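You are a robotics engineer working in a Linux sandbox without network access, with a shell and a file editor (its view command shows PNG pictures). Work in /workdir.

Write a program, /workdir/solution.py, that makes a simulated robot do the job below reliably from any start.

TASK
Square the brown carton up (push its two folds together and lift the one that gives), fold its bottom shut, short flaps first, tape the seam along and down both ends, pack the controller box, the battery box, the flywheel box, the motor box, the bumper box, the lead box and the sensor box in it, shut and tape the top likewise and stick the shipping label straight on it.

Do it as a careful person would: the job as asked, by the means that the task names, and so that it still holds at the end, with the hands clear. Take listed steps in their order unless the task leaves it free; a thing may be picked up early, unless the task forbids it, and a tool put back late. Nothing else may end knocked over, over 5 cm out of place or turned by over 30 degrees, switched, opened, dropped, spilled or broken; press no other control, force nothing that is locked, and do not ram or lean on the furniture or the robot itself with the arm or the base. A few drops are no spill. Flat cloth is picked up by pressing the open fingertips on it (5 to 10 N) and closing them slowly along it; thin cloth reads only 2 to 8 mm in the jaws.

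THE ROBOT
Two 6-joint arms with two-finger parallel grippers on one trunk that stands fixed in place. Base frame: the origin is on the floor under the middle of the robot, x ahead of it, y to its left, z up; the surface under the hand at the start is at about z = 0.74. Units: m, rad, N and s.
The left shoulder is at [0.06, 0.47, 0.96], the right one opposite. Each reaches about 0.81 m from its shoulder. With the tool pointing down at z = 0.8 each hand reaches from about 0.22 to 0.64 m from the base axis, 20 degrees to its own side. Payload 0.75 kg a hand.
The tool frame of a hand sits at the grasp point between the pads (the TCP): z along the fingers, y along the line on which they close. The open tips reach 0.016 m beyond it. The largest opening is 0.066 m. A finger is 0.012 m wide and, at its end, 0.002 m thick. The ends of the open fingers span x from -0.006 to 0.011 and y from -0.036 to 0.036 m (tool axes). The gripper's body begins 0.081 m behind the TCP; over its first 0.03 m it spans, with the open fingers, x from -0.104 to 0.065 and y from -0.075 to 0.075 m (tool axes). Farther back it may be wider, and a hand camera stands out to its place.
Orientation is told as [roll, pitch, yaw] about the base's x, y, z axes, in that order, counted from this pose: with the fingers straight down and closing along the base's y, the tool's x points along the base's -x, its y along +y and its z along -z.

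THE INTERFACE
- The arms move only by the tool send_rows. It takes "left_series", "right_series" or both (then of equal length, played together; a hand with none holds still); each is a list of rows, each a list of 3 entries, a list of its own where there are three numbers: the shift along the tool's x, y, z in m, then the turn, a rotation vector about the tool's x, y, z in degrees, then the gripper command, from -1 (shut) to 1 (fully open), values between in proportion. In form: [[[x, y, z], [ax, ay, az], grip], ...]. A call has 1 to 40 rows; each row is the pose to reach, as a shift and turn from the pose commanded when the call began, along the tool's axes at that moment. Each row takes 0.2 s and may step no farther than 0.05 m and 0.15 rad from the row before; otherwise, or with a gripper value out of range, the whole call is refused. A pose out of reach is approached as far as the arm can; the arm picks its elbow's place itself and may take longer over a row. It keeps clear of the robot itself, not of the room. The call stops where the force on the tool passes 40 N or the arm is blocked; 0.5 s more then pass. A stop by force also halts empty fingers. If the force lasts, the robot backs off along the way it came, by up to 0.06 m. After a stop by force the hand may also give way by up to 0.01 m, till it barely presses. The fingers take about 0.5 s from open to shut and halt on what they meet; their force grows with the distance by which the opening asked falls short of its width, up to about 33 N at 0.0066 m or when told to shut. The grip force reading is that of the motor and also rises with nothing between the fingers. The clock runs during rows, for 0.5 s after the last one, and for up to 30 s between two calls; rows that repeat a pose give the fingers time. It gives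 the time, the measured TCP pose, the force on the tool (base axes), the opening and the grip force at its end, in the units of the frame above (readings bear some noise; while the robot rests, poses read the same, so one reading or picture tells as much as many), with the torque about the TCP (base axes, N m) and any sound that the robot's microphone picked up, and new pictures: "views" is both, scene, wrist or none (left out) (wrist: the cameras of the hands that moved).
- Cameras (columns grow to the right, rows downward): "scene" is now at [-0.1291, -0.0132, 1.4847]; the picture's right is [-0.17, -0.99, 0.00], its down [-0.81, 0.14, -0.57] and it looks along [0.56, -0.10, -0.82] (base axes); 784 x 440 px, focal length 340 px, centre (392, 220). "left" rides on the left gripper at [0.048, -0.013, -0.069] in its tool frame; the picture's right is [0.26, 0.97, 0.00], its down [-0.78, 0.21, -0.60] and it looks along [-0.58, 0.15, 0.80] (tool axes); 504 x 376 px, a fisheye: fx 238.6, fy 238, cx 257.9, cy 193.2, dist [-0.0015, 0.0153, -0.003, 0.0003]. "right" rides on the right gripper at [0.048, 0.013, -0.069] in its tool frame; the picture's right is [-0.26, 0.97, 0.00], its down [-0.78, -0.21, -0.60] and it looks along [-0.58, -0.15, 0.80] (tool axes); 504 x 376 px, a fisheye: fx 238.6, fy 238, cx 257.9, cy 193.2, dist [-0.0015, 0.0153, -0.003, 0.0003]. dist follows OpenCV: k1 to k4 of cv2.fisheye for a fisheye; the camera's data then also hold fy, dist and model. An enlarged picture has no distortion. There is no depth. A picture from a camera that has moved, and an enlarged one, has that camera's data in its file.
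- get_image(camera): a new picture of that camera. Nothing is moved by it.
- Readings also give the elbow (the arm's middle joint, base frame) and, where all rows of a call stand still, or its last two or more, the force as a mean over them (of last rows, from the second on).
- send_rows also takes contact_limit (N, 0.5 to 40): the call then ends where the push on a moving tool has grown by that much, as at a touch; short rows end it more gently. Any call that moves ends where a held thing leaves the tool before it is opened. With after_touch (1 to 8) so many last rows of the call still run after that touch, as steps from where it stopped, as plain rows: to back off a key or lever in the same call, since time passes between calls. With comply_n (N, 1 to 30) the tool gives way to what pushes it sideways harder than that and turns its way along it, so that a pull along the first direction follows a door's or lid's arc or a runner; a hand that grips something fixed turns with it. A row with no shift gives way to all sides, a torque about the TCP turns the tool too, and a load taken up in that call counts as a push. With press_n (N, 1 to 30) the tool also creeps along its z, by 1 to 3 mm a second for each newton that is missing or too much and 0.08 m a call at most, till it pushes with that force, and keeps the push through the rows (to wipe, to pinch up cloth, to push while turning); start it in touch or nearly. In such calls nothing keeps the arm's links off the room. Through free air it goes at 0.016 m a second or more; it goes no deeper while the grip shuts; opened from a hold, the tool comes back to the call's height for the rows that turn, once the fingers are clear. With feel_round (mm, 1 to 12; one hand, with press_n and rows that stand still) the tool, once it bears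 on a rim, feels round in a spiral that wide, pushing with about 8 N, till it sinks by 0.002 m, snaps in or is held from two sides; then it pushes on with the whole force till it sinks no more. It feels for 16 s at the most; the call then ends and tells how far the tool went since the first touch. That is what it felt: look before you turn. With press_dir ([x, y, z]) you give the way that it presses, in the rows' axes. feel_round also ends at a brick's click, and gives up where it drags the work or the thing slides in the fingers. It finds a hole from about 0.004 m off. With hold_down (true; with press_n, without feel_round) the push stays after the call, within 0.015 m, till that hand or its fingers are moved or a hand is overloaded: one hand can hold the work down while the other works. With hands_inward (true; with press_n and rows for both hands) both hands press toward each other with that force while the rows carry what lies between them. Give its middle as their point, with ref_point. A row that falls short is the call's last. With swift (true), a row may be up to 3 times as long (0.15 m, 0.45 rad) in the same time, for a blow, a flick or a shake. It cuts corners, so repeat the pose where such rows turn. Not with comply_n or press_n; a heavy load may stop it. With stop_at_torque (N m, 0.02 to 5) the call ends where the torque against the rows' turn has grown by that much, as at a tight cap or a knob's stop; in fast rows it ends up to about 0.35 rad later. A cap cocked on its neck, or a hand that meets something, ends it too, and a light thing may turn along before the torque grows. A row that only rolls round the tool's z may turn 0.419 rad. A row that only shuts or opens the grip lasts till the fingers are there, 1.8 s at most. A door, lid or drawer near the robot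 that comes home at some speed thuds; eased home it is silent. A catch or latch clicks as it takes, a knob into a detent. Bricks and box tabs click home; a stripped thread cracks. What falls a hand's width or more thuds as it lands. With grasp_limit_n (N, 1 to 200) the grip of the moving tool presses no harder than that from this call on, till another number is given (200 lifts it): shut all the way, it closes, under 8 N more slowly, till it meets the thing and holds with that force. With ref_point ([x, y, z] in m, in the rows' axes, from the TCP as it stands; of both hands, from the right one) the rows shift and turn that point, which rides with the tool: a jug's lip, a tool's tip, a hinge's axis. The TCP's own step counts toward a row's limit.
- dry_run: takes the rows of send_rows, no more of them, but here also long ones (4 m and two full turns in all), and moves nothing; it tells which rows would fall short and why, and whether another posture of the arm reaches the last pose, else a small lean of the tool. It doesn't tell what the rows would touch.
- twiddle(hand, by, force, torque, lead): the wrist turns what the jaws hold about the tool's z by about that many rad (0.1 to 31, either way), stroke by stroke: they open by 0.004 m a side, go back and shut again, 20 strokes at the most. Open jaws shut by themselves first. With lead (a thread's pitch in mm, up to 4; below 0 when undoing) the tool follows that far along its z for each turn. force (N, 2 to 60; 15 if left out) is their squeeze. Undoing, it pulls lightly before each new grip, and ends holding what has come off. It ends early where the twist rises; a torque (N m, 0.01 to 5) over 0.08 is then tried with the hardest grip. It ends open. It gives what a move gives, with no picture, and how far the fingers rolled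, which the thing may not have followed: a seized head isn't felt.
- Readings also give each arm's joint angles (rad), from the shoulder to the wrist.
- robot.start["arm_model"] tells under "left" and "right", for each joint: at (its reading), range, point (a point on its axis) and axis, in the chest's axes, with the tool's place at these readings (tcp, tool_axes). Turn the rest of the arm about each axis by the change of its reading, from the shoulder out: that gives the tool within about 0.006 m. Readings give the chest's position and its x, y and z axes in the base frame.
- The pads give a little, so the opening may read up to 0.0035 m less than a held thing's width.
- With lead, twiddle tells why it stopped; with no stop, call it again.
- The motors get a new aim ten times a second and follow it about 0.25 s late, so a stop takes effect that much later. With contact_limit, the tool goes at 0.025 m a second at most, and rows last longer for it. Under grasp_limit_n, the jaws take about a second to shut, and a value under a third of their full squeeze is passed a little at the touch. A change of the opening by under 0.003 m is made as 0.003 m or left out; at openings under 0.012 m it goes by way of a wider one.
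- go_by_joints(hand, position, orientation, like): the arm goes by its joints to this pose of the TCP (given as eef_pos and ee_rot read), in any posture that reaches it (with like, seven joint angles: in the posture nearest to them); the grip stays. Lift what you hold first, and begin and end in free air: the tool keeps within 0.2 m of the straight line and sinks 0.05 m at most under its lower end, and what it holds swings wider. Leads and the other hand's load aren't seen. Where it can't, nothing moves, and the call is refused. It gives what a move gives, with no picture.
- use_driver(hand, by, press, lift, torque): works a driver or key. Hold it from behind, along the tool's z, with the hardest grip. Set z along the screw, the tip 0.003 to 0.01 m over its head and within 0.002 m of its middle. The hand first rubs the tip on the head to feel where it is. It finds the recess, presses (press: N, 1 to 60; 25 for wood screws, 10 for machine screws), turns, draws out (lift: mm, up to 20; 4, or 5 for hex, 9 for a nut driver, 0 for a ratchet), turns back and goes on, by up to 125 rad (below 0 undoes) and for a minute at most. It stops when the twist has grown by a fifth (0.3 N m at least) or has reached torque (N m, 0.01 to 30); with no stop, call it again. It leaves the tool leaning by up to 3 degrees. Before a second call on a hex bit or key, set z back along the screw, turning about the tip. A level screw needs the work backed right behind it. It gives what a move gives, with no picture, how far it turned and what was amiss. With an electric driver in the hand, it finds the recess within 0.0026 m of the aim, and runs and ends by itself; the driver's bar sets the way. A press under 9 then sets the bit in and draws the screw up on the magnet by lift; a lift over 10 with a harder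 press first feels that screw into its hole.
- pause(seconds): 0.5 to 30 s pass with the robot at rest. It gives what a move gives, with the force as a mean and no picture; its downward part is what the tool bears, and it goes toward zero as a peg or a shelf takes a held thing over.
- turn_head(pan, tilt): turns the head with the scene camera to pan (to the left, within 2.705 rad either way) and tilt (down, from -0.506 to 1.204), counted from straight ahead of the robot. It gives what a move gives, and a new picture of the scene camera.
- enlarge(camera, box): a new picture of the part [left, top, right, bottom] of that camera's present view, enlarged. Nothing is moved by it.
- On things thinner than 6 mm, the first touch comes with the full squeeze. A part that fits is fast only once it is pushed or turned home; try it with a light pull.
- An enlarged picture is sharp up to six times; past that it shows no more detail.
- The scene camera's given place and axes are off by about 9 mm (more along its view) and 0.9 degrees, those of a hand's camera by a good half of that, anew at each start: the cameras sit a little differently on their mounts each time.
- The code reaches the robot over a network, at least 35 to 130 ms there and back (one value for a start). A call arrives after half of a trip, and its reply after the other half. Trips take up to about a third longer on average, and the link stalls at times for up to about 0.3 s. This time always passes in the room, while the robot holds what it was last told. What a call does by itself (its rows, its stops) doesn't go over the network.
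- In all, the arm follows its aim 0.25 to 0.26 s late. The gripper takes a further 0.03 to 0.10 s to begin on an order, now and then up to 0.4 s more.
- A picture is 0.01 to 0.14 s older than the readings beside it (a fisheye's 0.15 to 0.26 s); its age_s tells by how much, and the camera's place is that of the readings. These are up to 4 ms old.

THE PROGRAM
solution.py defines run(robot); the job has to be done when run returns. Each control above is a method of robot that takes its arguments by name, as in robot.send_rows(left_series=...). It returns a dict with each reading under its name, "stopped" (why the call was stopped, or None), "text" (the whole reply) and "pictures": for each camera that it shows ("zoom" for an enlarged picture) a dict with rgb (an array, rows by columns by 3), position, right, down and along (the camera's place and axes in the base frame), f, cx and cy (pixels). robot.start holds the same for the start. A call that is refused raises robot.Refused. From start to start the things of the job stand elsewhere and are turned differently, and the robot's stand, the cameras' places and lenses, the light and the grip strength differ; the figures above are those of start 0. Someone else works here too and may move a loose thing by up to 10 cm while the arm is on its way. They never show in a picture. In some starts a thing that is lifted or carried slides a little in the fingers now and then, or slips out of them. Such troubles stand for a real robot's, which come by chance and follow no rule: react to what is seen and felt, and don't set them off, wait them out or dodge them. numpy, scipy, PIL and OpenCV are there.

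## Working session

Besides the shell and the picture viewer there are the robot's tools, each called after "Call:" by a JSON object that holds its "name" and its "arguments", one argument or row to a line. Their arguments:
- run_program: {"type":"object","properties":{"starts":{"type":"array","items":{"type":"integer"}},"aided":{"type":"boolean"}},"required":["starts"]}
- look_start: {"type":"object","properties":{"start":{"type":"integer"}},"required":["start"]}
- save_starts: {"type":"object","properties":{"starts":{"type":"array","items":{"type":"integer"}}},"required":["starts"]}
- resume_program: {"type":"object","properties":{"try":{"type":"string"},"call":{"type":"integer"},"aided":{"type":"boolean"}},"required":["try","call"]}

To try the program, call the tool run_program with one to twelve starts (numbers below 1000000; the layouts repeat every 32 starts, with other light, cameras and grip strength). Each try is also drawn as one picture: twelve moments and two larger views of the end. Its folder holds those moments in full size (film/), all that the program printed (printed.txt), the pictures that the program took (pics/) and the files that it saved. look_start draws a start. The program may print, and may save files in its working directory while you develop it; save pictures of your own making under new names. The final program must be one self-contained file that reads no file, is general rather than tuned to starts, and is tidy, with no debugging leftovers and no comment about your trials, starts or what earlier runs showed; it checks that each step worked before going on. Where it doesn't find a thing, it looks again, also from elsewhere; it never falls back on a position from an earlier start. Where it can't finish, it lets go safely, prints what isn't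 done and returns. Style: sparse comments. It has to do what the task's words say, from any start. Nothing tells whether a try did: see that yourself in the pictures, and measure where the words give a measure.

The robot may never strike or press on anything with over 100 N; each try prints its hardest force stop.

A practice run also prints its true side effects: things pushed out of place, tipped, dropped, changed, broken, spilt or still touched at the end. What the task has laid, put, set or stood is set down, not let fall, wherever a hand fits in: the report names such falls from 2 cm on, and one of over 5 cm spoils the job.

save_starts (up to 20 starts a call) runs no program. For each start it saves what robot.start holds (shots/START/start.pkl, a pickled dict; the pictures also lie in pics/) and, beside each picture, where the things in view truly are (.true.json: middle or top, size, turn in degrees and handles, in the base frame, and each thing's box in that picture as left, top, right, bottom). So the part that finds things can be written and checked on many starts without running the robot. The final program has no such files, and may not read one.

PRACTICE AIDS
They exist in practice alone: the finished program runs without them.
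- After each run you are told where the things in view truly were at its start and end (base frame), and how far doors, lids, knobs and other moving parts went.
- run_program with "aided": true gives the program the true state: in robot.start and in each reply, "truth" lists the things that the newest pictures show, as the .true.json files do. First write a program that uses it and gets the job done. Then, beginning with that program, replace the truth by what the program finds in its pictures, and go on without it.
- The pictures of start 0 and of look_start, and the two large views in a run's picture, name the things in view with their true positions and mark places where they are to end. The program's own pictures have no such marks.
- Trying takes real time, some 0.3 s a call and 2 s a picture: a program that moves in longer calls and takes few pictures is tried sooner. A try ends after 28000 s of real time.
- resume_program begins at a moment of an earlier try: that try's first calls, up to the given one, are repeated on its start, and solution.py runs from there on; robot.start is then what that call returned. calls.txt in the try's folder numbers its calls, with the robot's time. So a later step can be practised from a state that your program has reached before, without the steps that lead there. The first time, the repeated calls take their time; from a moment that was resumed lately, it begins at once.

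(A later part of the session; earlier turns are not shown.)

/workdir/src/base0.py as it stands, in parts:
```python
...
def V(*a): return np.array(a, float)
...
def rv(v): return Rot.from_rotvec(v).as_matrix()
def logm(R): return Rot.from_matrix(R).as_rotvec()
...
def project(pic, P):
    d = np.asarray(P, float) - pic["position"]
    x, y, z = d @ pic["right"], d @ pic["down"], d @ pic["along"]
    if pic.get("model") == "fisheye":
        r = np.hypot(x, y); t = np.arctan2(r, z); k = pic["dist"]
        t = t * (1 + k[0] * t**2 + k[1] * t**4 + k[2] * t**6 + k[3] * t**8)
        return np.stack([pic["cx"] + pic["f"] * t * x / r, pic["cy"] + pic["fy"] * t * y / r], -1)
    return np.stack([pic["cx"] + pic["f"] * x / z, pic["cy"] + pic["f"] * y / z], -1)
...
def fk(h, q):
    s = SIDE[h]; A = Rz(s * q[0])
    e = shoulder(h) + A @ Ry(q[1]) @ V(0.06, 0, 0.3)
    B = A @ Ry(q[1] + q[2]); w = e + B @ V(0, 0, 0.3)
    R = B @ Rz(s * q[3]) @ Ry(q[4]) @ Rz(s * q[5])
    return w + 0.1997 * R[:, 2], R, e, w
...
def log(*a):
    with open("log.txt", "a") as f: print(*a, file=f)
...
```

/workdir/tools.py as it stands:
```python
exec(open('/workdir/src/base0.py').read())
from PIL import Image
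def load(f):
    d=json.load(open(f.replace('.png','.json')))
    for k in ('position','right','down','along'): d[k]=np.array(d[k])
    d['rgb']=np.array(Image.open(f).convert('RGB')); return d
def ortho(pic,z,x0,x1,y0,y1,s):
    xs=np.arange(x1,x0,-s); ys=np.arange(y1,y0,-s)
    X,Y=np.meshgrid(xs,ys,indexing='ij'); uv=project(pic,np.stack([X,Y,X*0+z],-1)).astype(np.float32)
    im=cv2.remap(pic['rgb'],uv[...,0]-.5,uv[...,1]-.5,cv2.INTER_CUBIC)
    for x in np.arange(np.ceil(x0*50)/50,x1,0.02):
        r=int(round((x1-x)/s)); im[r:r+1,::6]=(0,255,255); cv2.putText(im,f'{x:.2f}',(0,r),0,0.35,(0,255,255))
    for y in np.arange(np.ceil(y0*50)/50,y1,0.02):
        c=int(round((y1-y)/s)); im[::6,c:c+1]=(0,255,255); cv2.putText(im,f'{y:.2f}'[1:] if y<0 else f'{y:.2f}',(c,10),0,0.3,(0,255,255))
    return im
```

Call:
{"name": "run_program", "arguments": {
  "starts": [0,3,7],
  "aided": true
}}

```text
start 0: the program ran to its end; ended at 241 s after 150 calls; force stops 0; side effects: none; picture: runs/006_start0/film.png
truly, at the start (base frame, m): controller box middle [0.504, 0.351, 0.752], turned -90.0 degrees; brown carton inside top [0.357, -0.026, 0.828], turned -94.0 degrees; battery box middle [0.346, 0.275, 0.756], turned 169.0 degrees; flywheel box middle [0.573, -0.086, 0.75], turned 89.0 degrees; motor box middle [0.469, 0.225, 0.759], turned -131.0 degrees; bumper box middle [0.613, 0.326, 0.754], turned -10.0 degrees; lead box middle [0.589, -0.2, 0.753], turned 131.0 degrees; sensor box middle [0.63, 0.07, 0.751], turned 156.0 degrees; shipping label middle [0.682, -0.331, 0.815], turned -88.0 degrees; brown carton front bottom flap middle [0.308, -0.022, 0.742], turned to 0.0 degrees (shut 90.0, open 0.0); brown carton back bottom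 flap middle [0.295, -0.191, 0.752], turned to 0.0 degrees (shut 90.0, open 0.0); brown carton left bottom flap middle [0.315, 0.013, 0.749], turned to 0.0 degrees (shut 90.0, open 0.0); brown carton back wall middle [0.388, -0.199, 0.752], turned to 178.0 degrees (shut 90.0, open 0.0); brown carton left wall middle [0.404, 0.006, 0.749], turned to 2.0 degrees (shut 90.0, open 0.0); brown carton left top flap middle [0.494, -0.001, 0.749], turned to 0.0 degrees (shut 90.0, open 0.0); brown carton front top flap middle [0.495, -0.037, 0.742], turned to 0.0 degrees (shut 90.0, open 0.0)
truly, at the end (base frame, m): brown carton middle [0.402, -0.029, 0.742], turned -94.0 degrees; controller box middle [0.504, 0.351, 0.752], turned -90.0 degrees; brown carton inside top [0.357, -0.026, 0.828], turned -94.0 degrees; battery box middle [0.346, 0.275, 0.756], turned 169.0 degrees; flywheel box middle [0.573, -0.086, 0.75], turned 89.0 degrees; motor box middle [0.469, 0.225, 0.759], turned -131.0 degrees; bumper box middle [0.613, 0.326, 0.754], turned -10.0 degrees; lead box middle [0.589, -0.2, 0.753], turned 131.0 degrees; sensor box middle [0.63, 0.07, 0.751], turned 156.0 degrees; shipping label middle [0.682, -0.331, 0.815], turned -88.0 degrees; red tape gun middle [0.462, -0.432, 0.769], turned -13.0 degrees
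truly, parts that move: brown carton front bottom flap turns from 90 (shut) to 0 (open) degrees: 0 at the start, 0 to 0 on the way, 0 at the end; brown carton back bottom flap turns from 90 (shut) to 0 (open) degrees: 0 at the start, 0 to 0 on the way, 0 at the end; brown carton left bottom flap turns from 90 (shut) to 0 (open) degrees: 0 at the start, 0 to 0 on the way, 0 at the end; brown carton back wall turns from 90 (shut) to 0 (open) degrees: 178 at the start, 178 to 178 on the way, 178 at the end; brown carton left wall turns from 90 (shut) to 0 (open) degrees: 2 at the start, 2 to 2 on the way, 2 at the end; brown carton left top flap turns from 90 (shut) to 0 (open) degrees: 0 at the start, 0 to 0 on the way, 0 at the end; brown carton front top flap turns from 90 (shut) to 0 (open) degrees: 0 at the start, 0 to 0 on the way, 0 at the end; brown carton right bottom flap turns from 90 (shut) to 0 (open) degrees: -0 at the start, -0 to -0 on the way, -0 at the end

start 3: the program ran to its end; ended at 289 s after 154 calls; force stops 0; side effects: none; picture: runs/006_start3/film.png
truly, at the start (base frame, m): brown carton middle [0.489, -0.05, 0.742], turned -92.0 degrees; controller box middle [0.505, 0.13, 0.752], turned -101.0 degrees; brown carton inside top [0.444, -0.049, 0.828], turned -92.0 degrees; battery box middle [0.381, 0.266, 0.756], turned 0.0 degrees; flywheel box middle [0.304, 0.369, 0.75], turned 136.0 degrees; motor box middle [0.312, 0.184, 0.759], turned 14.0 degrees; bumper box middle [0.422, 0.351, 0.754], turned 41.0 degrees; lead box middle [0.595, 0.228, 0.753], turned -96.0 degrees; sensor box middle [0.404, 0.164, 0.751], turned 42.0 degrees; shipping label middle [0.668, -0.286, 0.815], turned -66.0 degrees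; brown carton front bottom flap middle [0.395, -0.048, 0.742], turned to 0.0 degrees (shut 90.0, open 0.0); brown carton left bottom flap middle [0.4, -0.013, 0.749], turned to 0.0 degrees (shut 90.0, open 0.0); brown carton back bottom flap middle [0.39, -0.217, 0.752], turned to 0.0 degrees (shut 90.0, open 0.0); brown carton right bottom flap middle [0.393, -0.253, 0.745], turned to -0.0 degrees (shut 90.0, open 0.0); brown carton left wall middle [0.49, -0.015, 0.749], turned to 2.0 degrees (shut 90.0, open 0.0); brown carton back wall middle [0.484, -0.22, 0.752], turned to 178.0 degrees (shut 90.0, open 0.0)
truly, at the end (base frame, m): brown carton middle [0.489, -0.05, 0.742], turned -92.0 degrees; controller box middle [0.505, 0.13, 0.752], turned -101.0 degrees; brown carton inside top [0.444, -0.049, 0.828], turned -92.0 degrees; battery box middle [0.381, 0.266, 0.756], turned 0.0 degrees; flywheel box middle [0.304, 0.369, 0.75], turned 136.0 degrees; motor box middle [0.312, 0.184, 0.759], turned 14.0 degrees; bumper box middle [0.422, 0.351, 0.754], turned 41.0 degrees; lead box middle [0.595, 0.228, 0.753], turned -96.0 degrees; sensor box middle [0.404, 0.164, 0.751], turned 42.0 degrees; shipping label middle [0.668, -0.286, 0.815], turned -66.0 degrees; red tape gun middle [0.433, -0.413, 0.769], turned 0.0 degrees; brown carton right bottom flap middle [0.393, -0.253, 0.745], turned to -0.0 degrees (shut 90.0, open 0.0)
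truly, parts that move: brown carton front bottom flap turns from 90 (shut) to 0 (open) degrees: 0 at the start, 0 to 0 on the way, 0 at the end; brown carton left bottom flap turns from 90 (shut) to 0 (open) degrees: 0 at the start, 0 to 0 on the way, 0 at the end; brown carton back bottom flap turns from 90 (shut) to 0 (open) degrees: 0 at the start, 0 to 0 on the way, 0 at the end; brown carton right bottom flap turns from 90 (shut) to 0 (open) degrees: -0 at the start, -0 to -0 on the way, -0 at the end; brown carton left wall turns from 90 (shut) to 0 (open) degrees: 2 at the start, 2 to 2 on the way, 2 at the end; brown carton back wall turns from 90 (shut) to 0 (open) degrees: 178 at the start, 178 to 178 on the way, 178 at the end; brown carton left top flap turns from 90 (shut) to 0 (open) degrees: 0 at the start, 0 to 0 on the way, 0 at the end; brown carton front top flap turns from 90 (shut) to 0 (open) degrees: 0 at the start, 0 to 0 on the way, 0 at the end

start 7: the program ran to its end; ended at 248 s after 151 calls; force stops 0; side effects: none; picture: runs/006_start7/film.png
truly, at the start (base frame, m): controller box middle [0.527, 0.411, 0.752], turned 75.0 degrees; brown carton inside top [0.422, 0.045, 0.828], turned -90.0 degrees; battery box middle [0.318, 0.339, 0.756], turned -110.0 degrees; flywheel box middle [0.687, 0.157, 0.75], turned -78.0 degrees; motor box middle [0.431, 0.338, 0.759], turned -42.0 degrees; bumper box middle [0.568, 0.209, 0.754], turned 19.0 degrees; lead box middle [0.658, -0.143, 0.753], turned -175.0 degrees; sensor box middle [0.439, 0.256, 0.751], turned -141.0 degrees; shipping label middle [0.717, -0.24, 0.815], turned -90.0 degrees; brown carton back bottom flap middle [0.373, -0.125, 0.752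], turned to 0.0 degrees (shut 90.0, open 0.0); brown carton back wall middle [0.467, -0.125, 0.752], turned to 178.0 degrees (shut 90.0, open 0.0); brown carton front bottom flap middle [0.373, 0.045, 0.742], turned to 0.0 degrees (shut 90.0, open 0.0); brown carton left bottom flap middle [0.377, 0.08, 0.749], turned to 0.0 degrees (shut 90.0, open 0.0); brown carton left wall middle [0.467, 0.08, 0.749], turned to 2.0 degrees (shut 90.0, open 0.0); brown carton back top flap middle [0.561, -0.125, 0.752], turned to 0.0 degrees (shut 90.0, open 0.0); brown carton front top flap middle [0.561, 0.045, 0.742], turned to 0.0 degrees (shut 90.0, open 0.0)
truly, at the end (base frame, m): brown carton middle [0.467, 0.045, 0.742], turned -90.0 degrees; controller box middle [0.527, 0.411, 0.752], turned 75.0 degrees; brown carton inside top [0.422, 0.045, 0.828], turned -90.0 degrees; battery box middle [0.318, 0.339, 0.756], turned -110.0 degrees; flywheel box middle [0.687, 0.157, 0.75], turned -78.0 degrees; motor box middle [0.431, 0.338, 0.759], turned -42.0 degrees; bumper box middle [0.568, 0.209, 0.754], turned 19.0 degrees; lead box middle [0.658, -0.143, 0.753], turned -175.0 degrees; sensor box middle [0.439, 0.256, 0.751], turned -141.0 degrees; shipping label middle [0.717, -0.24, 0.815], turned -90.0 degrees; red tape gun middle [0.486, -0.358, 0.769], turned 5.0 degrees
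truly, parts that move: brown carton back bottom flap turns from 90 (shut) to 0 (open) degrees: 0 at the start, 0 to 0 on the way, 0 at the end; brown carton back wall turns from 90 (shut) to 0 (open) degrees: 178 at the start, 178 to 178 on the way, 178 at the end; brown carton front bottom flap turns from 90 (shut) to 0 (open) degrees: 0 at the start, 0 to 0 on the way, 0 at the end; brown carton left bottom flap turns from 90 (shut) to 0 (open) degrees: 0 at the start, 0 to 0 on the way, 0 at the end; brown carton left wall turns from 90 (shut) to 0 (open) degrees: 2 at the start, 2 to 2 on the way, 2 at the end; brown carton back top flap turns from 90 (shut) to 0 (open) degrees: 0 at the start, 0 to 0 on the way, 0 at the end; brown carton front top flap turns from 90 (shut) to 0 (open) degrees: 0 at the start, 0 to 0 on the way, 0 at the end; brown carton left top flap turns from 90 (shut) to 0 (open) degrees: 0 at the start, 0 to 0 on the way, 0 at the end
```

```bash
cd /workdir; ls runs; R=$(ls -d runs/* | tail -1); cut -c1-200 $R/log.txt | head -8; python3 -c "
import pickle; D=pickle.load(open('$R/data.pkl','rb')); print(D['shots'][0]['r'].keys(), D['shots'][0]['r']['text'])"
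```

```text
002_start0
003_start0
004_start0
005_start0
006_start0
006_start3
006_start7
t=1.9 left p [0.3408 0.5558 1.0679] err [ 3.4513  0.006  -7.5871] rot [-0.4  1.3 -0.1] F [2.0, 0.5, 1.2] w 0.0659 q [-0.295, -0.332, 0.0, 1.897, -0.002, 1.398, 0.002]
t=4.0 right p [ 0.3405 -0.5557  1.0687] err [ 3.1513  0.094  -6.7871] rot [0.3 1.5 0. ] F [3.3, -0.4, 1.7] w 0.0659 q [-0.295, -0.332, 0.0, 1.894, -0.002, 1.405, 0.003]
t=9.1 left p [0.3554 0.2235 0.9469] err [-3.0811  5.0524 -3.9083] rot [1.  0.8 0.3] F [-3.2, 1.7, -0.5] w 0.0659 q [0.49, 0.138, 0.0, 1.838, 0.436, 1.197, -0.864]
t=12.4 left p [0.4073 0.1276 0.9737] err [-0.3151  3.657  -7.1971] rot [ 0.8  0.3 -0.2] F [-4.9, 2.8, 0.3] w 0.0659 q [0.564, 0.579, 0.0, 1.117, 0.546, 1.641, 0.009]
t=15.2 left p [ 0.3712 -0.0013  0.9267] err [-0.5234  4.0409 -8.9129] rot [ 1.   0.2 -0.1] F [-3.6, 3.6, 0.8] w 0.0659 q [0.747, 0.923, 0.0, 0.719, 0.742, 1.648, 0.476]
t=19.0 left p [ 0.3817 -0.0158  0.893 ] err [ -0.6279   2.5387 -28.6912] rot [ 2.2  2.1 -0.3] F [2.6, -4.0, -1.1] w 0.0659 q [0.862, 0.581, 0.0, 1.403, 0.564, 0.74, 1.164]
t=25.3 left p [0.3221 0.1837 0.9683] err [  1.063   -1.1014 -12.5269] rot [1.3 1.2 0.5] F [3.1, -2.5, -0.8] w 0.0659 q [0.995, -0.035, 0.0, 1.991, -0.414, 0.929, -0.501]
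t=32.4 left p [0.4659 0.1015 1.0009] err [-1.454   0.6634 -8.6938] rot [ 0.9  0.3 -0.2] F [-5.5, 2.1, -0.8] w 0.0659 q [0.435, 0.883, 0.0, 0.677, 0.997, 1.81, 0.852]
dict_keys(['stopped', 'text', 'taken', 'pictures']) taken
```

```bash
cd /workdir; cat > an1.py <<'E'
exec(open('tools.py').read())
import pickle,sys
from scipy.optimize import least_squares
from scipy.ndimage import map_coordinates, gaussian_filter
def moved(pic,x):
    R=rv(x[:3]); d=dict(pic)
    for k in ('right','down','along'): d[k]=R@pic[k]
    d['position']=pic['position']+x[3:6]; return d
def brown(rgb):
    f=rgb.astype(np.float32)+4
    return np.log(f[...,0]/f[...,2]), f.mean(-1)
def outline(T,HW=0.1345,n=30):
    t=T['brown carton inside']; 
    c=V(*T['brown carton back wall']['centre'][:2],0) if 'brown carton back wall' in T else None
    a=np.arctan2(*(V(*T['brown carton back wall']['pivot'][:2])-V(*T['brown carton left wall']['centre'][:2]))[::-1])
    u=V(np.cos(a),np.sin(a),0); v=V(-u[1],u[0],0); c=c-0.085*u
    s=np.linspace(-0.19,0.19,2*n); z=np.where(s<-0.035,0.7535+(s+0.035)*0.033,0.7535)
    P=[];N=[]
    for sg in (1,-1):
        P+= [c+u*a_+v*sg*HW+V(0,0,z_) for a_,z_ in zip(s,z) if abs(a_+0.035)>0.01]; N+=[v*sg]*(len(P)-len(N))
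    for e,z_ in ((-0.2045,0.748),(0.2035,0.7535)):
        P+=[c+u*e+v*b+V(0,0,z_) for b in np.linspace(-0.125,0.125,n+10) if abs(b)>0.06]; N+=[u*np.sign(e)]*(len(P)-len(N))
    return np.array(P),np.array(N),c,u,v
if __name__=='__main__':
    ims=[]
    for s in (0,3,7):
        D=pickle.load(open(f'runs/006_start{s}/data.pkl','rb'))
        P,N,c,u,v=outline(D['truth'])
        A,B=np.meshgrid(np.arange(-0.23,0.23,0.0006),np.arange(0.16,-0.16,-0.0006))
        uv=project(D['zoom'],c+A[...,None]*u+B[...,None]*v+V(0,0,0.7535)).astype(np.float32)
        im=cv2.remap(D['zoom']['rgb'],uv[...,0]-.5,uv[...,1]-.5,cv2.INTER_CUBIC)
        for p in P: cv2.circle(im,(int(((p-c)@u+0.23)/0.0006),int((0.16-(p-c)@v)/0.0006)),1,(255,0,0))
        ims.append(im)
    b=brown(D['shots'][3]['r']['pictures']['left']['rgb'])[0]
    ims.append(cv2.resize(np.dstack([np.clip(b*200,0,255).astype(np.uint8)]*3),ims[0].shape[1::-1]))
    Image.fromarray(np.vstack([np.hstack(ims[:2]),np.hstack(ims[2:])])).save('pics/m.png')
E
python3 an1.py
```

```text
(no output)
```

View /workdir/pics/m.png

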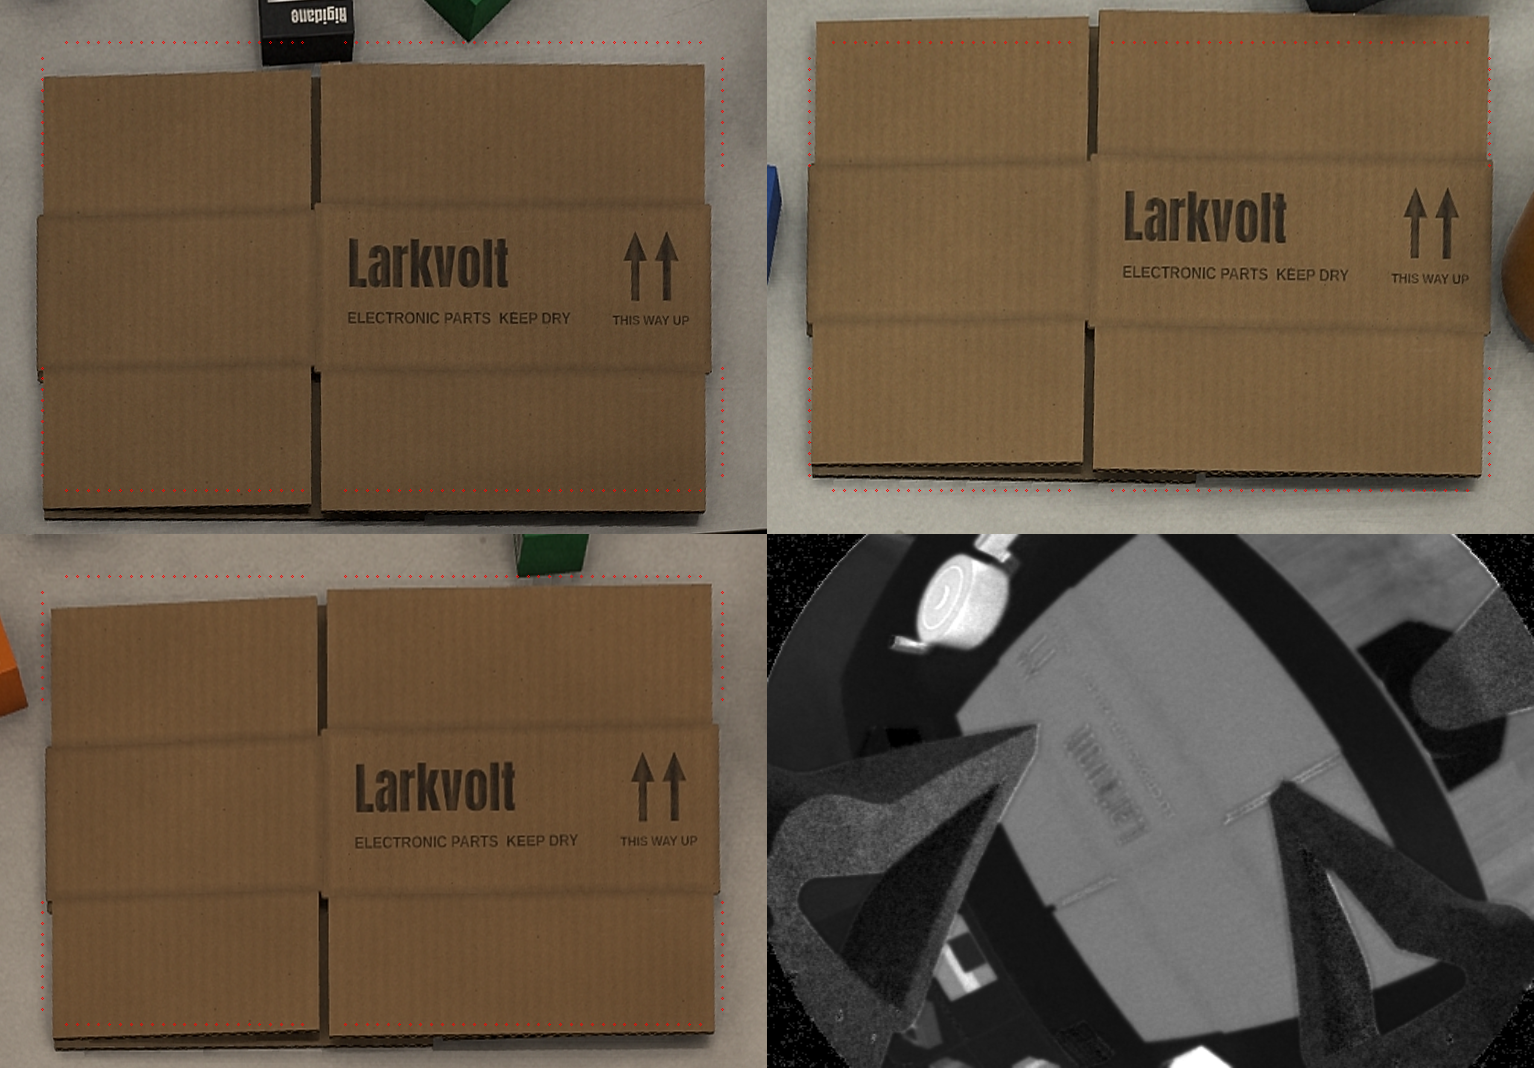

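```bash
cd /workdir; cat > an2.py <<'E'
exec(open('an1.py').read().split("if __name__")[0])
def model(c,u,v):
    P=[];Q=[];N=[]
    o=c-0.205*u
    top=lambda a: 0.748+0.035*a if a<0.17 else 0.754
    low=lambda a: 0.740 if a<0.24 else 0.740+0.035*(a-0.24)
    for sg in (1,-1):
        for a in np.linspace(0.015,0.395,60):
            if abs(a-0.17)<0.01 or abs(a-0.24)<0.01: continue
            P.append(o+u*a+v*sg*(0.1327 if a<0.17 else 0.1365)+V(0,0,top(a))); Q.append(o+u*a+v*sg*(0.1365 if a<0.24 else 0.1327)+V(0,0,low(a))); N.append(v*sg)
    for a,sg in ((0.0,-1),(0.41,1)):
        for b in np.linspace(-0.125,0.125,40):
            if abs(abs(b)-0.049)<0.01: continue
            e=a-sg*(0.004 if abs(b)>0.05 else 0)
            P.append(o+u*e+v*b+V(0,0,top(a))); Q.append(o+u*e+v*b+V(0,0,low(a))); N.append(u*sg)
    return np.array(P),np.array(Q),np.array(N)
def fit(pic,P,Q,N,x=None):
    B,L=brown(pic['rgb']); Bs=gaussian_filter(B,0.8)
    x=np.zeros(6) if x is None else x
    Tn=np.cross(N,V(0,0,1))
    for rng in (30,20,10,5,3,3):
        p=moved(pic,x); a=project(p,P); b=project(p,Q); t=project(p,P+Tn*0.002)-a
        n=np.stack([t[:,1],-t[:,0]],1); n/=np.linalg.norm(n,axis=1)[:,None]; n*=np.sign(((project(p,P+N*0.002)-a)*n).sum(1))[:,None]
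        sel=((b-a)*n).sum(1)>0; X=np.where(sel[:,None],Q,P); a=np.where(sel[:,None],b,a)
        s=np.arange(-rng-5,rng+5.01,0.25); uv=a[:,None]+n[:,None]*s[None,:,None]-0.5
        pb=map_coordinates(Bs,[uv[...,1],uv[...,0]],order=1,cval=np.nan); pl=map_coordinates(L,[uv[...,1],uv[...,0]],order=1,cval=0)
        k=16; g=pb[:,:-2*k]-pb[:,2*k:]; ok=(pl[:,2*k:]>1.05*pl[:,:-2*k])&(pl[:,:-2*k]>45)&(g>0.3)&(g<0.9)
        d=np.where(ok,pb[:,k-3:-k-3]-pb[:,k+3:-k+3 ],-1); d=np.nan_to_num(d,nan=-1)
        j=d.argmax(1); good=(d.max(1)>0.08)&(j>0)&(j<d.shape[1]-1)
        tgt=(a+n*s[j+k][:,None])[good]; X=X[good]; n=n[good]
        f=lambda y: np.r_[((project(moved(pic,y),X)-tgt)*n).sum(1), y[:3]/0.1,y[3:]/0.03]
        r=least_squares(f,x,loss='soft_l1' if rng>5 else 'cauchy',f_scale=max(rng/10,0.4),x_scale=0.01); x=r.x
    cov=np.linalg.inv(r.jac.T@r.jac)*0.3**2
    return x,np.sqrt(np.diag(cov)),good.sum(),np.median(abs(r.fun)),X,n,tgt
if __name__=='__main__':
  for s in (0,3,7):
    D=pickle.load(open(f'runs/006_start{s}/data.pkl','rb'))
    _,_,c,u,v=outline(D['truth']); M=model(c,u,v)
    out=[]
    for sh in D['shots']:
        h=sh['h']; pic=sh['r']['pictures'][h]
        x,sd,n,res,X,nn,tgt=fit(pic,*M)
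        R=fk(h,sh['q1'])[1]; tcp=fk(h,sh['q1'])[0]
        dp=pic['position']+x[3:]+rv(x[:3])@(tcp-pic['position'])-tcp
        out.append((h,sh['q1'],sh['qc'],sh['qa'],{k:v for k,v in pic.items() if k!='rgb'},x,sd,n,res,X,nn,tgt))
        if s==3 and len(out)%2: print(h[0],sh['q1'].round(1),'rot tool',np.degrees(R.T@x[:3]).round(1),'dTCP',(dp*1000).round(0),'sd',np.degrees(sd[:3]).max().round(1),n,res.round(2))
    pickle.dump(out,open(f'/tmp/cal{s}.pkl','wb'))
E
python3 an2.py
```

```text
l [ 0.7  0.4  1.5  0.4  1.2 -0.7] rot tool [-8.4 14.2 -0.2] dTCP [ -4. -48.  63.] sd 0.6 100 0.18
l [ 1.1  0.3  1.6 -0.4  1.  -0.5] rot tool [-13.8   4.    1.3] dTCP [-29. -27. -67.] sd 0.2 125 0.4
l [ 1.1  0.6  1.2 -0.1  1.4  0.1] rot tool [-1.6 -1.2  1.5] dTCP [ 1. -3.  2.] sd 0.1 131 0.24
l [ 1.3  0.5  1.5 -0.9  1.2 -0.2] rot tool [-13.5   3.5   0.3] dTCP [ -0.  -8. -82.] sd 0.1 120 0.24
l [ 1.   0.7  1.   0.   1.3 -0.2] rot tool [-1.6 -0.5  2.2] dTCP [ 1. -4.  3.] sd 0.1 105 0.02
l [ 0.9  0.5  1.3  0.   1.1 -0.2] rot tool [-1.6 -0.4  2.3] dTCP [ 0. -4.  4.] sd 0.1 112 0.24
l [ 1.   0.7  1.  -0.3  1.2 -1. ] rot tool [-1.5  0.6  2.2] dTCP [ 1. -6.  5.] sd 0.1 126 0.23
l [0.6 0.9 1.1 1.4 1.1 0.8] rot tool [-0.9 -0.7  2.4] dTCP [-7.  1. -5.] sd 0.1 89 0.03
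l [0.9 0.4 1.5 0.9 0.7 0.7] rot tool [-0.5 -0.8  2.8] dTCP [-4. -1. -2.] sd 0.1 118 0.03
l [ 0.9  0.3  1.6 -0.5  0.7 -1.2] rot tool [-15.   14.1   7. ] dTCP [-83. -17. -67.] sd 0.2 105 0.48
l [ 1.5  0.7  1.5 -1.5  1.3 -0.7] rot tool [-0.9  0.2  1.8] dTCP [-10. -18.  10.] sd 0.2 112 0.25
l [1.  0.4 1.6 0.7 0.7 0.9] rot tool [-0.2 -1.5  2.6] dTCP [-6. -3. -1.] sd 0.2 115 0.25
r [ 0.3  0.   2.2  1.   0.9 -0.3] rot tool [-2.8 -2.1  4. ] dTCP [ 1. -2.  1.] sd 0.1 144 0.25
r [ 0.4  0.1  2.1  0.5  0.9 -0.6] rot tool [-1.7 -2.7  4.1] dTCP [ 1. -2. -0.] sd 0.1 135 0.23
r [0.3 0.4 1.2 0.8 1.8 0.9] rot tool [-0.1 29.1 22.1] dTCP [196. -38. -61.] sd 0.4 82 0.32
r [ 1.4  0.2  2.4 -1.8  1.3 -0.7] rot tool [-2.7 -2.4  3.3] dTCP [  7. -11.  -3.] sd 0.1 103 0.22
r [ 1.1  0.3  1.4 -0.7  1.1 -2.4] rot tool [ 1.9 -1.1  4.4] dTCP [ 0.  0. -2.] sd 0.2 122 0.02
r [-0.   0.9  1.   1.2  1.7  1.2] rot tool [-3.1  2.3  2. ] dTCP [ 3. -1. 16.] sd 0.1 124 0.23
r [ 1.4  0.1  2.2 -1.6  0.7 -1.9] rot tool [ 0.3 -1.7  4.4] dTCP [-0. -2. -6.] sd 0.2 130 0.23
r [ 0.4  0.   2.   0.   0.9 -1.5] rot tool [ 0.7 -2.4  4.7] dTCP [ 4. -1.  1.] sd 0.1 133 0.2
r [ 0.1 -0.1  2.2  0.2  0.5 -2.2] rot tool [ 1.5 -0.   5.6] dTCP [ 6. -5.  4.] sd 0.1 124 0.02
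r [0.  0.7 1.3 0.9 1.8 0.2] rot tool [-4.1 -1.3  0.6] dTCP [-6. -2.  8.] sd 0.3 128 0.17
r [0.7 0.2 1.9 0.7 0.5 1.5] rot tool [-2.2  1.6  5.2] dTCP [-0.  0.  5.] sd 0.1 128 0.22
r [ 0.8  0.1  1.9 -0.1  1.2 -0. ] rot tool [-3.1 -0.9  4.1] dTCP [-3. -3. -1.] sd 0.1 126 0.21
```

```bash
cd /workdir; cat > an3.py <<'E'
exec(open('an2.py').read().split("if __name__")[0])
def grav(h,q):
    # gravity torque shape per joint (unit masses)
    def U(q):
        p,R,e,w=fk(h,q); return 9.81*(0.8*(0.6*e[2])+0.9*(e[2]+w[2])/2+0.8*(w+0.08*R[:,2]-0.015*R[:,0])[2])
    return np.array([-(U(q+1e-4*d)-U(q-1e-4*d))/2e-4 for d in np.eye(6)])
def predict(h,q,pic,par,G,dirn):
    dq=par[:6]+par[15:21]*G+par[21:27]*np.tanh(G/0.1)+par[27:33]*dirn
    p0,R0_=fk(h,q)[:2]; p,R=fk(h,q+dq)[:2]; p=p+par[6:9]
    c=R0_.T@(pic['position']-p0)
    Rr=R@rv(par[9:12])@R0_.T
    return np.r_[logm(Rr),p+R@(c+par[12:15])-pic['position']]
def solve(h,data,sig):
    idx=np.nonzero(sig)[0]
    def f(y):
        par=np.zeros(33); par[idx]=y*sig[idx]
        return np.concatenate([((project(moved(d['pic'],predict(h,d['q'],d['pic'],par,d['G'],d['dir'])),d['X'])-d['tgt'])*d['n']).sum(1)*0.3 for d in data]+[y])
    r=least_squares(f,np.zeros(len(idx)),loss='soft_l1',f_scale=0.5)
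    par=np.zeros(33); par[idx]=r.x*sig[idx]; return par,np.sqrt(np.mean(r.fun[:-len(idx)]**2))/0.3
S0=np.r_[[0.05]*6,[0.005]*3,[0.01]*3,[0.005]*3,np.zeros(18)]
if __name__=='__main__':
  ALL={}
  for s in (0,3,7):
    D=pickle.load(open(f'runs/006_start{s}/data.pkl','rb')); O=pickle.load(open(f'/tmp/cal{s}.pkl','rb'))
    _,_,c,u,v=outline(D['truth']); M=model(c,u,v)
    for h in ('left','right'):
        data=[dict(q=o[1],qc=o[2],qa=o[3],pic=sh['r']['pictures'][h],x=o[5],X=o[9],n=o[10],tgt=o[11],G=grav(h,o[1]),dir=np.sign(o[2]-o[3])) for o,sh in zip(O,D['shots']) if o[0]==h]
        par,e=solve(h,[d for d in data if np.linalg.norm(d['x'][:3])<0.13 and np.linalg.norm(d['x'][3:])<0.02],S0)
        for d in data:
            x0=predict(h,d['q'],d['pic'],par,d['G'],d['dir'])
            d['x'],d['sd'],n,d['res'],d['X'],d['n'],d['tgt']=fit(d['pic'],*M,x0,rngs=(8,5,3,3))
        ALL[s,h]=data
        for name,ex in (('off',{}),('flex',{15:0.01}),('play',{21:0.01}),('dir',{27:0.01}),('all',{15:.01,21:.01,27:.01})):
            S=S0.copy()
            for k,v_ in ex.items(): S[k:k+6]=v_
            par,e=solve(h,data,S)
            print(s,h[0],name,round(e,2),*( ['dq',np.degrees(par[:6]).round(1),'base',(par[6:9]*1000).round(0),'mnt',np.degrees(par[9:12]).round(1),(par[12:15]*1000).round(0)] if name in('off','all') else []),*([np.degrees(par[k:k+6]).round(2) for k in ex] if name=='all' else []))
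  pickle.dump(ALL,open('/tmp/all.pkl','wb'))
E
sed -i 's/def fit(pic,P,Q,N,x=None):/def fit(pic,P,Q,N,x=None,rngs=(30,20,10,5,3,3)):/; s/for rng in (30,20,10,5,3,3):/for rng in rngs:/' an2.py; time python3 an3.py
```

```text
Traceback (most recent call last):
  File "/workdir/an3.py", line 1, in <module>
    exec(open('an2.py').read().split("if __name__")[0])
    ~~~~^^^^^^^^^^^^^^^^^^^^^^^^^^^^^^^^^^^^^^^^^^^^^^^
  File "<string>", line 1
    exec(open('an1.py').read().split("
                                     ^
SyntaxError: unterminated string literal (detected at line 1)

real	0m0.032s
user	0m0.020s
sys	0m0.012s
```

```bash
cd /workdir; sed -i '1s/.*/from an1 import */' an2.py; sed -i '1s/.*/from an2 import */' an3.py;  time python3 an3.py
```

```text
0 l off 0.54 dq [ 0.6  0.7 -0.6 -3.4 -0.9 -1.4] base [-9. -5.  0.] mnt [-0.5 -0.7  0.1] [ 2. -2. -4.]
0 l flex 0.53
0 l play 0.54
0 l dir 0.53
0 l all 0.52 dq [ 0.6  0.8 -0.3 -3.5 -0.8 -1.3] base [-9. -4.  0.] mnt [-0.4 -0.7  0.1] [ 2. -2. -4.] [-0.   -0.01 -0.12 -0.2   0.08 -0.01] [ 0.    0.03 -0.01 -0.01 -0.01 -0.06] [ 0.01 -0.03 -0.03 -0.01 -0.01  0.  ]
0 r off 0.54 dq [ 0.5 -0.1  0.2 -0.7 -0.7 -2.6] base [-0. -1.  2.] mnt [-0.8 -0.2 -0.1] [-2. -1. -2.]
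0 r flex 0.53
0 r play 0.53
0 r dir 0.53
0 r all 0.52 dq [ 0.5 -0.2  0.3 -0.7 -0.7 -2.6] base [ 0. -0.  3.] mnt [-0.9 -0.2 -0.1] [-2. -2. -1.] [ 0.    0.01 -0.01  0.15  0.27 -0.02] [-0.   -0.01  0.01 -0.01 -0.02 -0.05] [ 0.02 -0.02 -0.01  0.01  0.01 -0.03]
3 l off 0.44 dq [ 0.3 -0.3 -0.2 -1.6 -0.4 -1.3] base [-5. -3. -2.] mnt [-0.1 -0.1  0. ] [-1.  3. -0.]
3 l flex 0.41
3 l play 0.43
3 l dir 0.43
3 l all 0.41 dq [ 0.3 -0.7 -0.  -1.6 -0.4 -1.3] base [-4. -4. -5.] mnt [-0.1 -0.1  0. ] [ 0.  2. -2.] [-0.    0.03 -0.   -0.13 -0.28 -0.01] [-0.   -0.02 -0.   -0.03 -0.   -0.05] [-0.01 -0.01 -0.01 -0.01 -0.    0.01]
3 r off 0.51 dq [-1.  -0.3  0.   3.2 -0.8  1.7] base [-3. -2.  2.] mnt [-0.3  0.1  0.1] [ 4. -4.  4.]
3 r flex 0.5
3 r play 0.5
3 r dir 0.5
3 r all 0.49 dq [-0.9 -0.5  0.1  3.1 -0.8  1.7] base [-2. -2.  1.] mnt [-0.3  0.1  0.1] [ 4. -4.  3.] [-0.    0.02  0.02 -0.   -0.29 -0.01] [ 0.   -0.02  0.01 -0.05  0.05 -0.17] [ 0.01  0.02  0.   -0.01 -0.01 -0.01]
7 l off 0.48 dq [-1.   0.   0.1  2.2 -2.3 -3.9] base [-10.   0.   2.] mnt [0.1 0.2 0.1] [0. 0. 2.]
7 l flex 0.47
7 l play 0.48
7 l dir 0.47
7 l all 0.46 dq [-1.   0.   0.2  2.2 -2.3 -4. ] base [-11.  -1.   1.] mnt [0.1 0.2 0.1] [1. 0. 1.] [-0.   -0.   -0.05 -0.19 -0.1   0.01] [ 0.    0.    0.01  0.02 -0.01  0.09] [ 0.    0.   -0.02  0.01  0.01  0.03]
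7 r off 0.48 dq [-0.2 -0.1  0.2  0.9 -0.6 -1.3] base [-1. -1.  3.] mnt [-0.6  0.1 -0.1] [ 4.  3. -7.]
7 r flex 0.47
7 r play 0.48
7 r dir 0.48
7 r all 0.47 dq [-0.2 -0.3  0.4  0.9 -0.6 -1.2] base [-1. -1.  2.] mnt [-0.6  0.2 -0.1] [ 4.  3. -8.] [-0.    0.02 -0.06 -0.21 -0.2  -0.02] [ 0.   -0.01  0.02  0.03  0.05 -0.08] [ 0.01 -0.01 -0.    0.   -0.01 -0.  ]
real	0m34.720s
user	1m1.775s
sys	0m0.243s
```

```bash
cd /workdir
python3 - <<'E'
import pickle,numpy as np
np.set_printoptions(precision=1,suppress=True,linewidth=170)
A=pickle.load(open('/tmp/all.pkl','rb'))
for (s,h),data in A.items():
    E=np.array([d['q']-d['qc'] for d in data])*1000; Dd=np.array([d['qc']-d['qa'] for d in data]); G=np.array([d['G'] for d in data])
    out=[]
    for j in range(6):
        X=np.c_[np.sign(Dd[:,j]),np.ones(len(E))]; m=abs(Dd[:,j])>0.08
        c=np.linalg.lstsq(X[m],E[m,j],rcond=None)[0]; out.append(f"{c[0]:6.1f}{c[1]:6.1f}±{(X@c-E[:,j])[m].std():4.1f}")
    print(s,h[0],' |'.join(out))
data=A[7,'left']
for d in data[:14]: print((d['q']-d['qc'])*1000,(d['qc']-d['qa'])*100,d['G'][1:5])
E
```

```text
0 l   -3.6   0.5± 1.4 | -20.2  26.9± 5.5 |  -6.0   2.7± 9.7 |  -7.2  -0.9± 3.8 |  -2.6   1.4± 5.6 |  -4.8   0.1± 4.1
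0 r   -4.7   0.4± 1.4 | -14.8  18.7± 3.4 |  -9.0   2.4± 2.9 |  -6.6  -0.6± 4.6 |  -5.1   0.9± 2.4 |  -3.7  -0.2± 4.0
3 l   -2.8  -0.9± 1.1 | -18.0  26.8± 3.5 | -10.1   4.2± 5.5 |  -7.0   0.3± 3.6 |  -4.4   2.1± 4.2 |  -5.0  -2.5± 4.0
3 r   -3.2  -0.4± 1.8 | -16.3  19.1± 3.2 |  -8.3   5.7± 2.7 |  -5.2  -1.8± 4.4 |  -6.1  -1.2± 2.7 |  -5.0  -0.8± 3.9
7 l   -3.9   0.4± 1.5 | -21.6  23.7± 5.6 | -11.1   5.4± 6.6 |  -8.1  -2.1± 3.4 |  -4.9   1.1± 4.6 |  -4.7  -0.6± 3.3
7 r   -2.9  -0.6± 2.3 | -17.9  25.7± 6.0 |  -6.3   4.2± 6.5 |  -5.3  -0.0± 3.0 |  -2.5   0.3± 4.3 |  -6.5  -0.2± 3.8
[ -3.3  -0.6  11.8 -11.3   5.9   8.3] [ 79.3  49.9  -7.4  44.7 -20.9 -87.2] [ 5.6  3.5 -0.3  0. ]
[ -2.8   5.1  13.5 -11.1  -3.   -7.4] [  7.3  43.5 -72.3  11.   45.3  88.9] [ 8.2  3.7 -0.3 -0. ]
[ -1.6   2.6  22.1 -11.   -3.6 -11.5] [ 18.2  34.6 -40.7  19.6   0.8  47.1] [ 9.6  3.7 -0.4 -0. ]
[-4.8 53.5 -9.8  6.  11.8 -9. ] [ 11.8 -39.3  71.6 -19.5 -92.3  68.6] [ 8.3  3.7 -0.1  0.2]
[-3.3 37.3 -6.9  4.4  1.7  2.9] [  13.1  -60.    58.5  -97.6   19.9 -167.7] [4.7 3.7 0.1 0.2]
[  1.8   2.9  17.8 -12.1  -3.1  -9. ] [ -56.5   95.2 -133.9  142.8   88.6  136.5] [ 9.4  3.6 -0.5 -0. ]
[ -5.   56.3 -11.1  13.1   9.9  -8.3] [  81.6  -32.9   44.3 -117.6  -77.6  107.4] [8.6 3.9 0.2 0.2]
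[ 4.  41.4 -1.8 -6.8 -5.5 -0. ] [ -89.9   -8.8   86.9  205.     2.  -130.7] [ 6.8  2.6 -0.3 -0.5]
[-3.9 45.1 13.4  0.5 -0.1  3.4] [ 37.   -1.2 -29.1 -47.1 -20.  -21. ] [ 7.5  3.3 -0.3 -0.2]
[-2.8 39.1 10.4  7.1 -3.6  5.2] [  37.6  -25.3   -3.2 -153.2   39.9  -31. ] [6.4 3.6 0.1 0.1]
[  3.3   4.2   9.5 -15.4  -6.7   1.5] [-87.7  46.3 -42.   88.6  59.1 -58.4] [ 8.2  3.3 -0.4 -0.3]
[-5.1 36.9 -5.3 11.8  1.5 -8.3] [ 111.8  -53.2   72.2 -168.5  -72.    39.1] [ 5.6  3.3  0.3 -0.1]
[ 3.7  5.9 13.9 -7.6 -1.5 -3.7] [ -43.3   64.  -120.   126.4   60.7  123.7] [ 9.   3.6 -0.1 -0. ]
[ 6.9 45.7 -3.  -7.4  2.4 -2.5] [-58.1 -41.   91.6  98.4 -95.7  60.2] [ 7.2  3.5 -0.4 -0.1]
```

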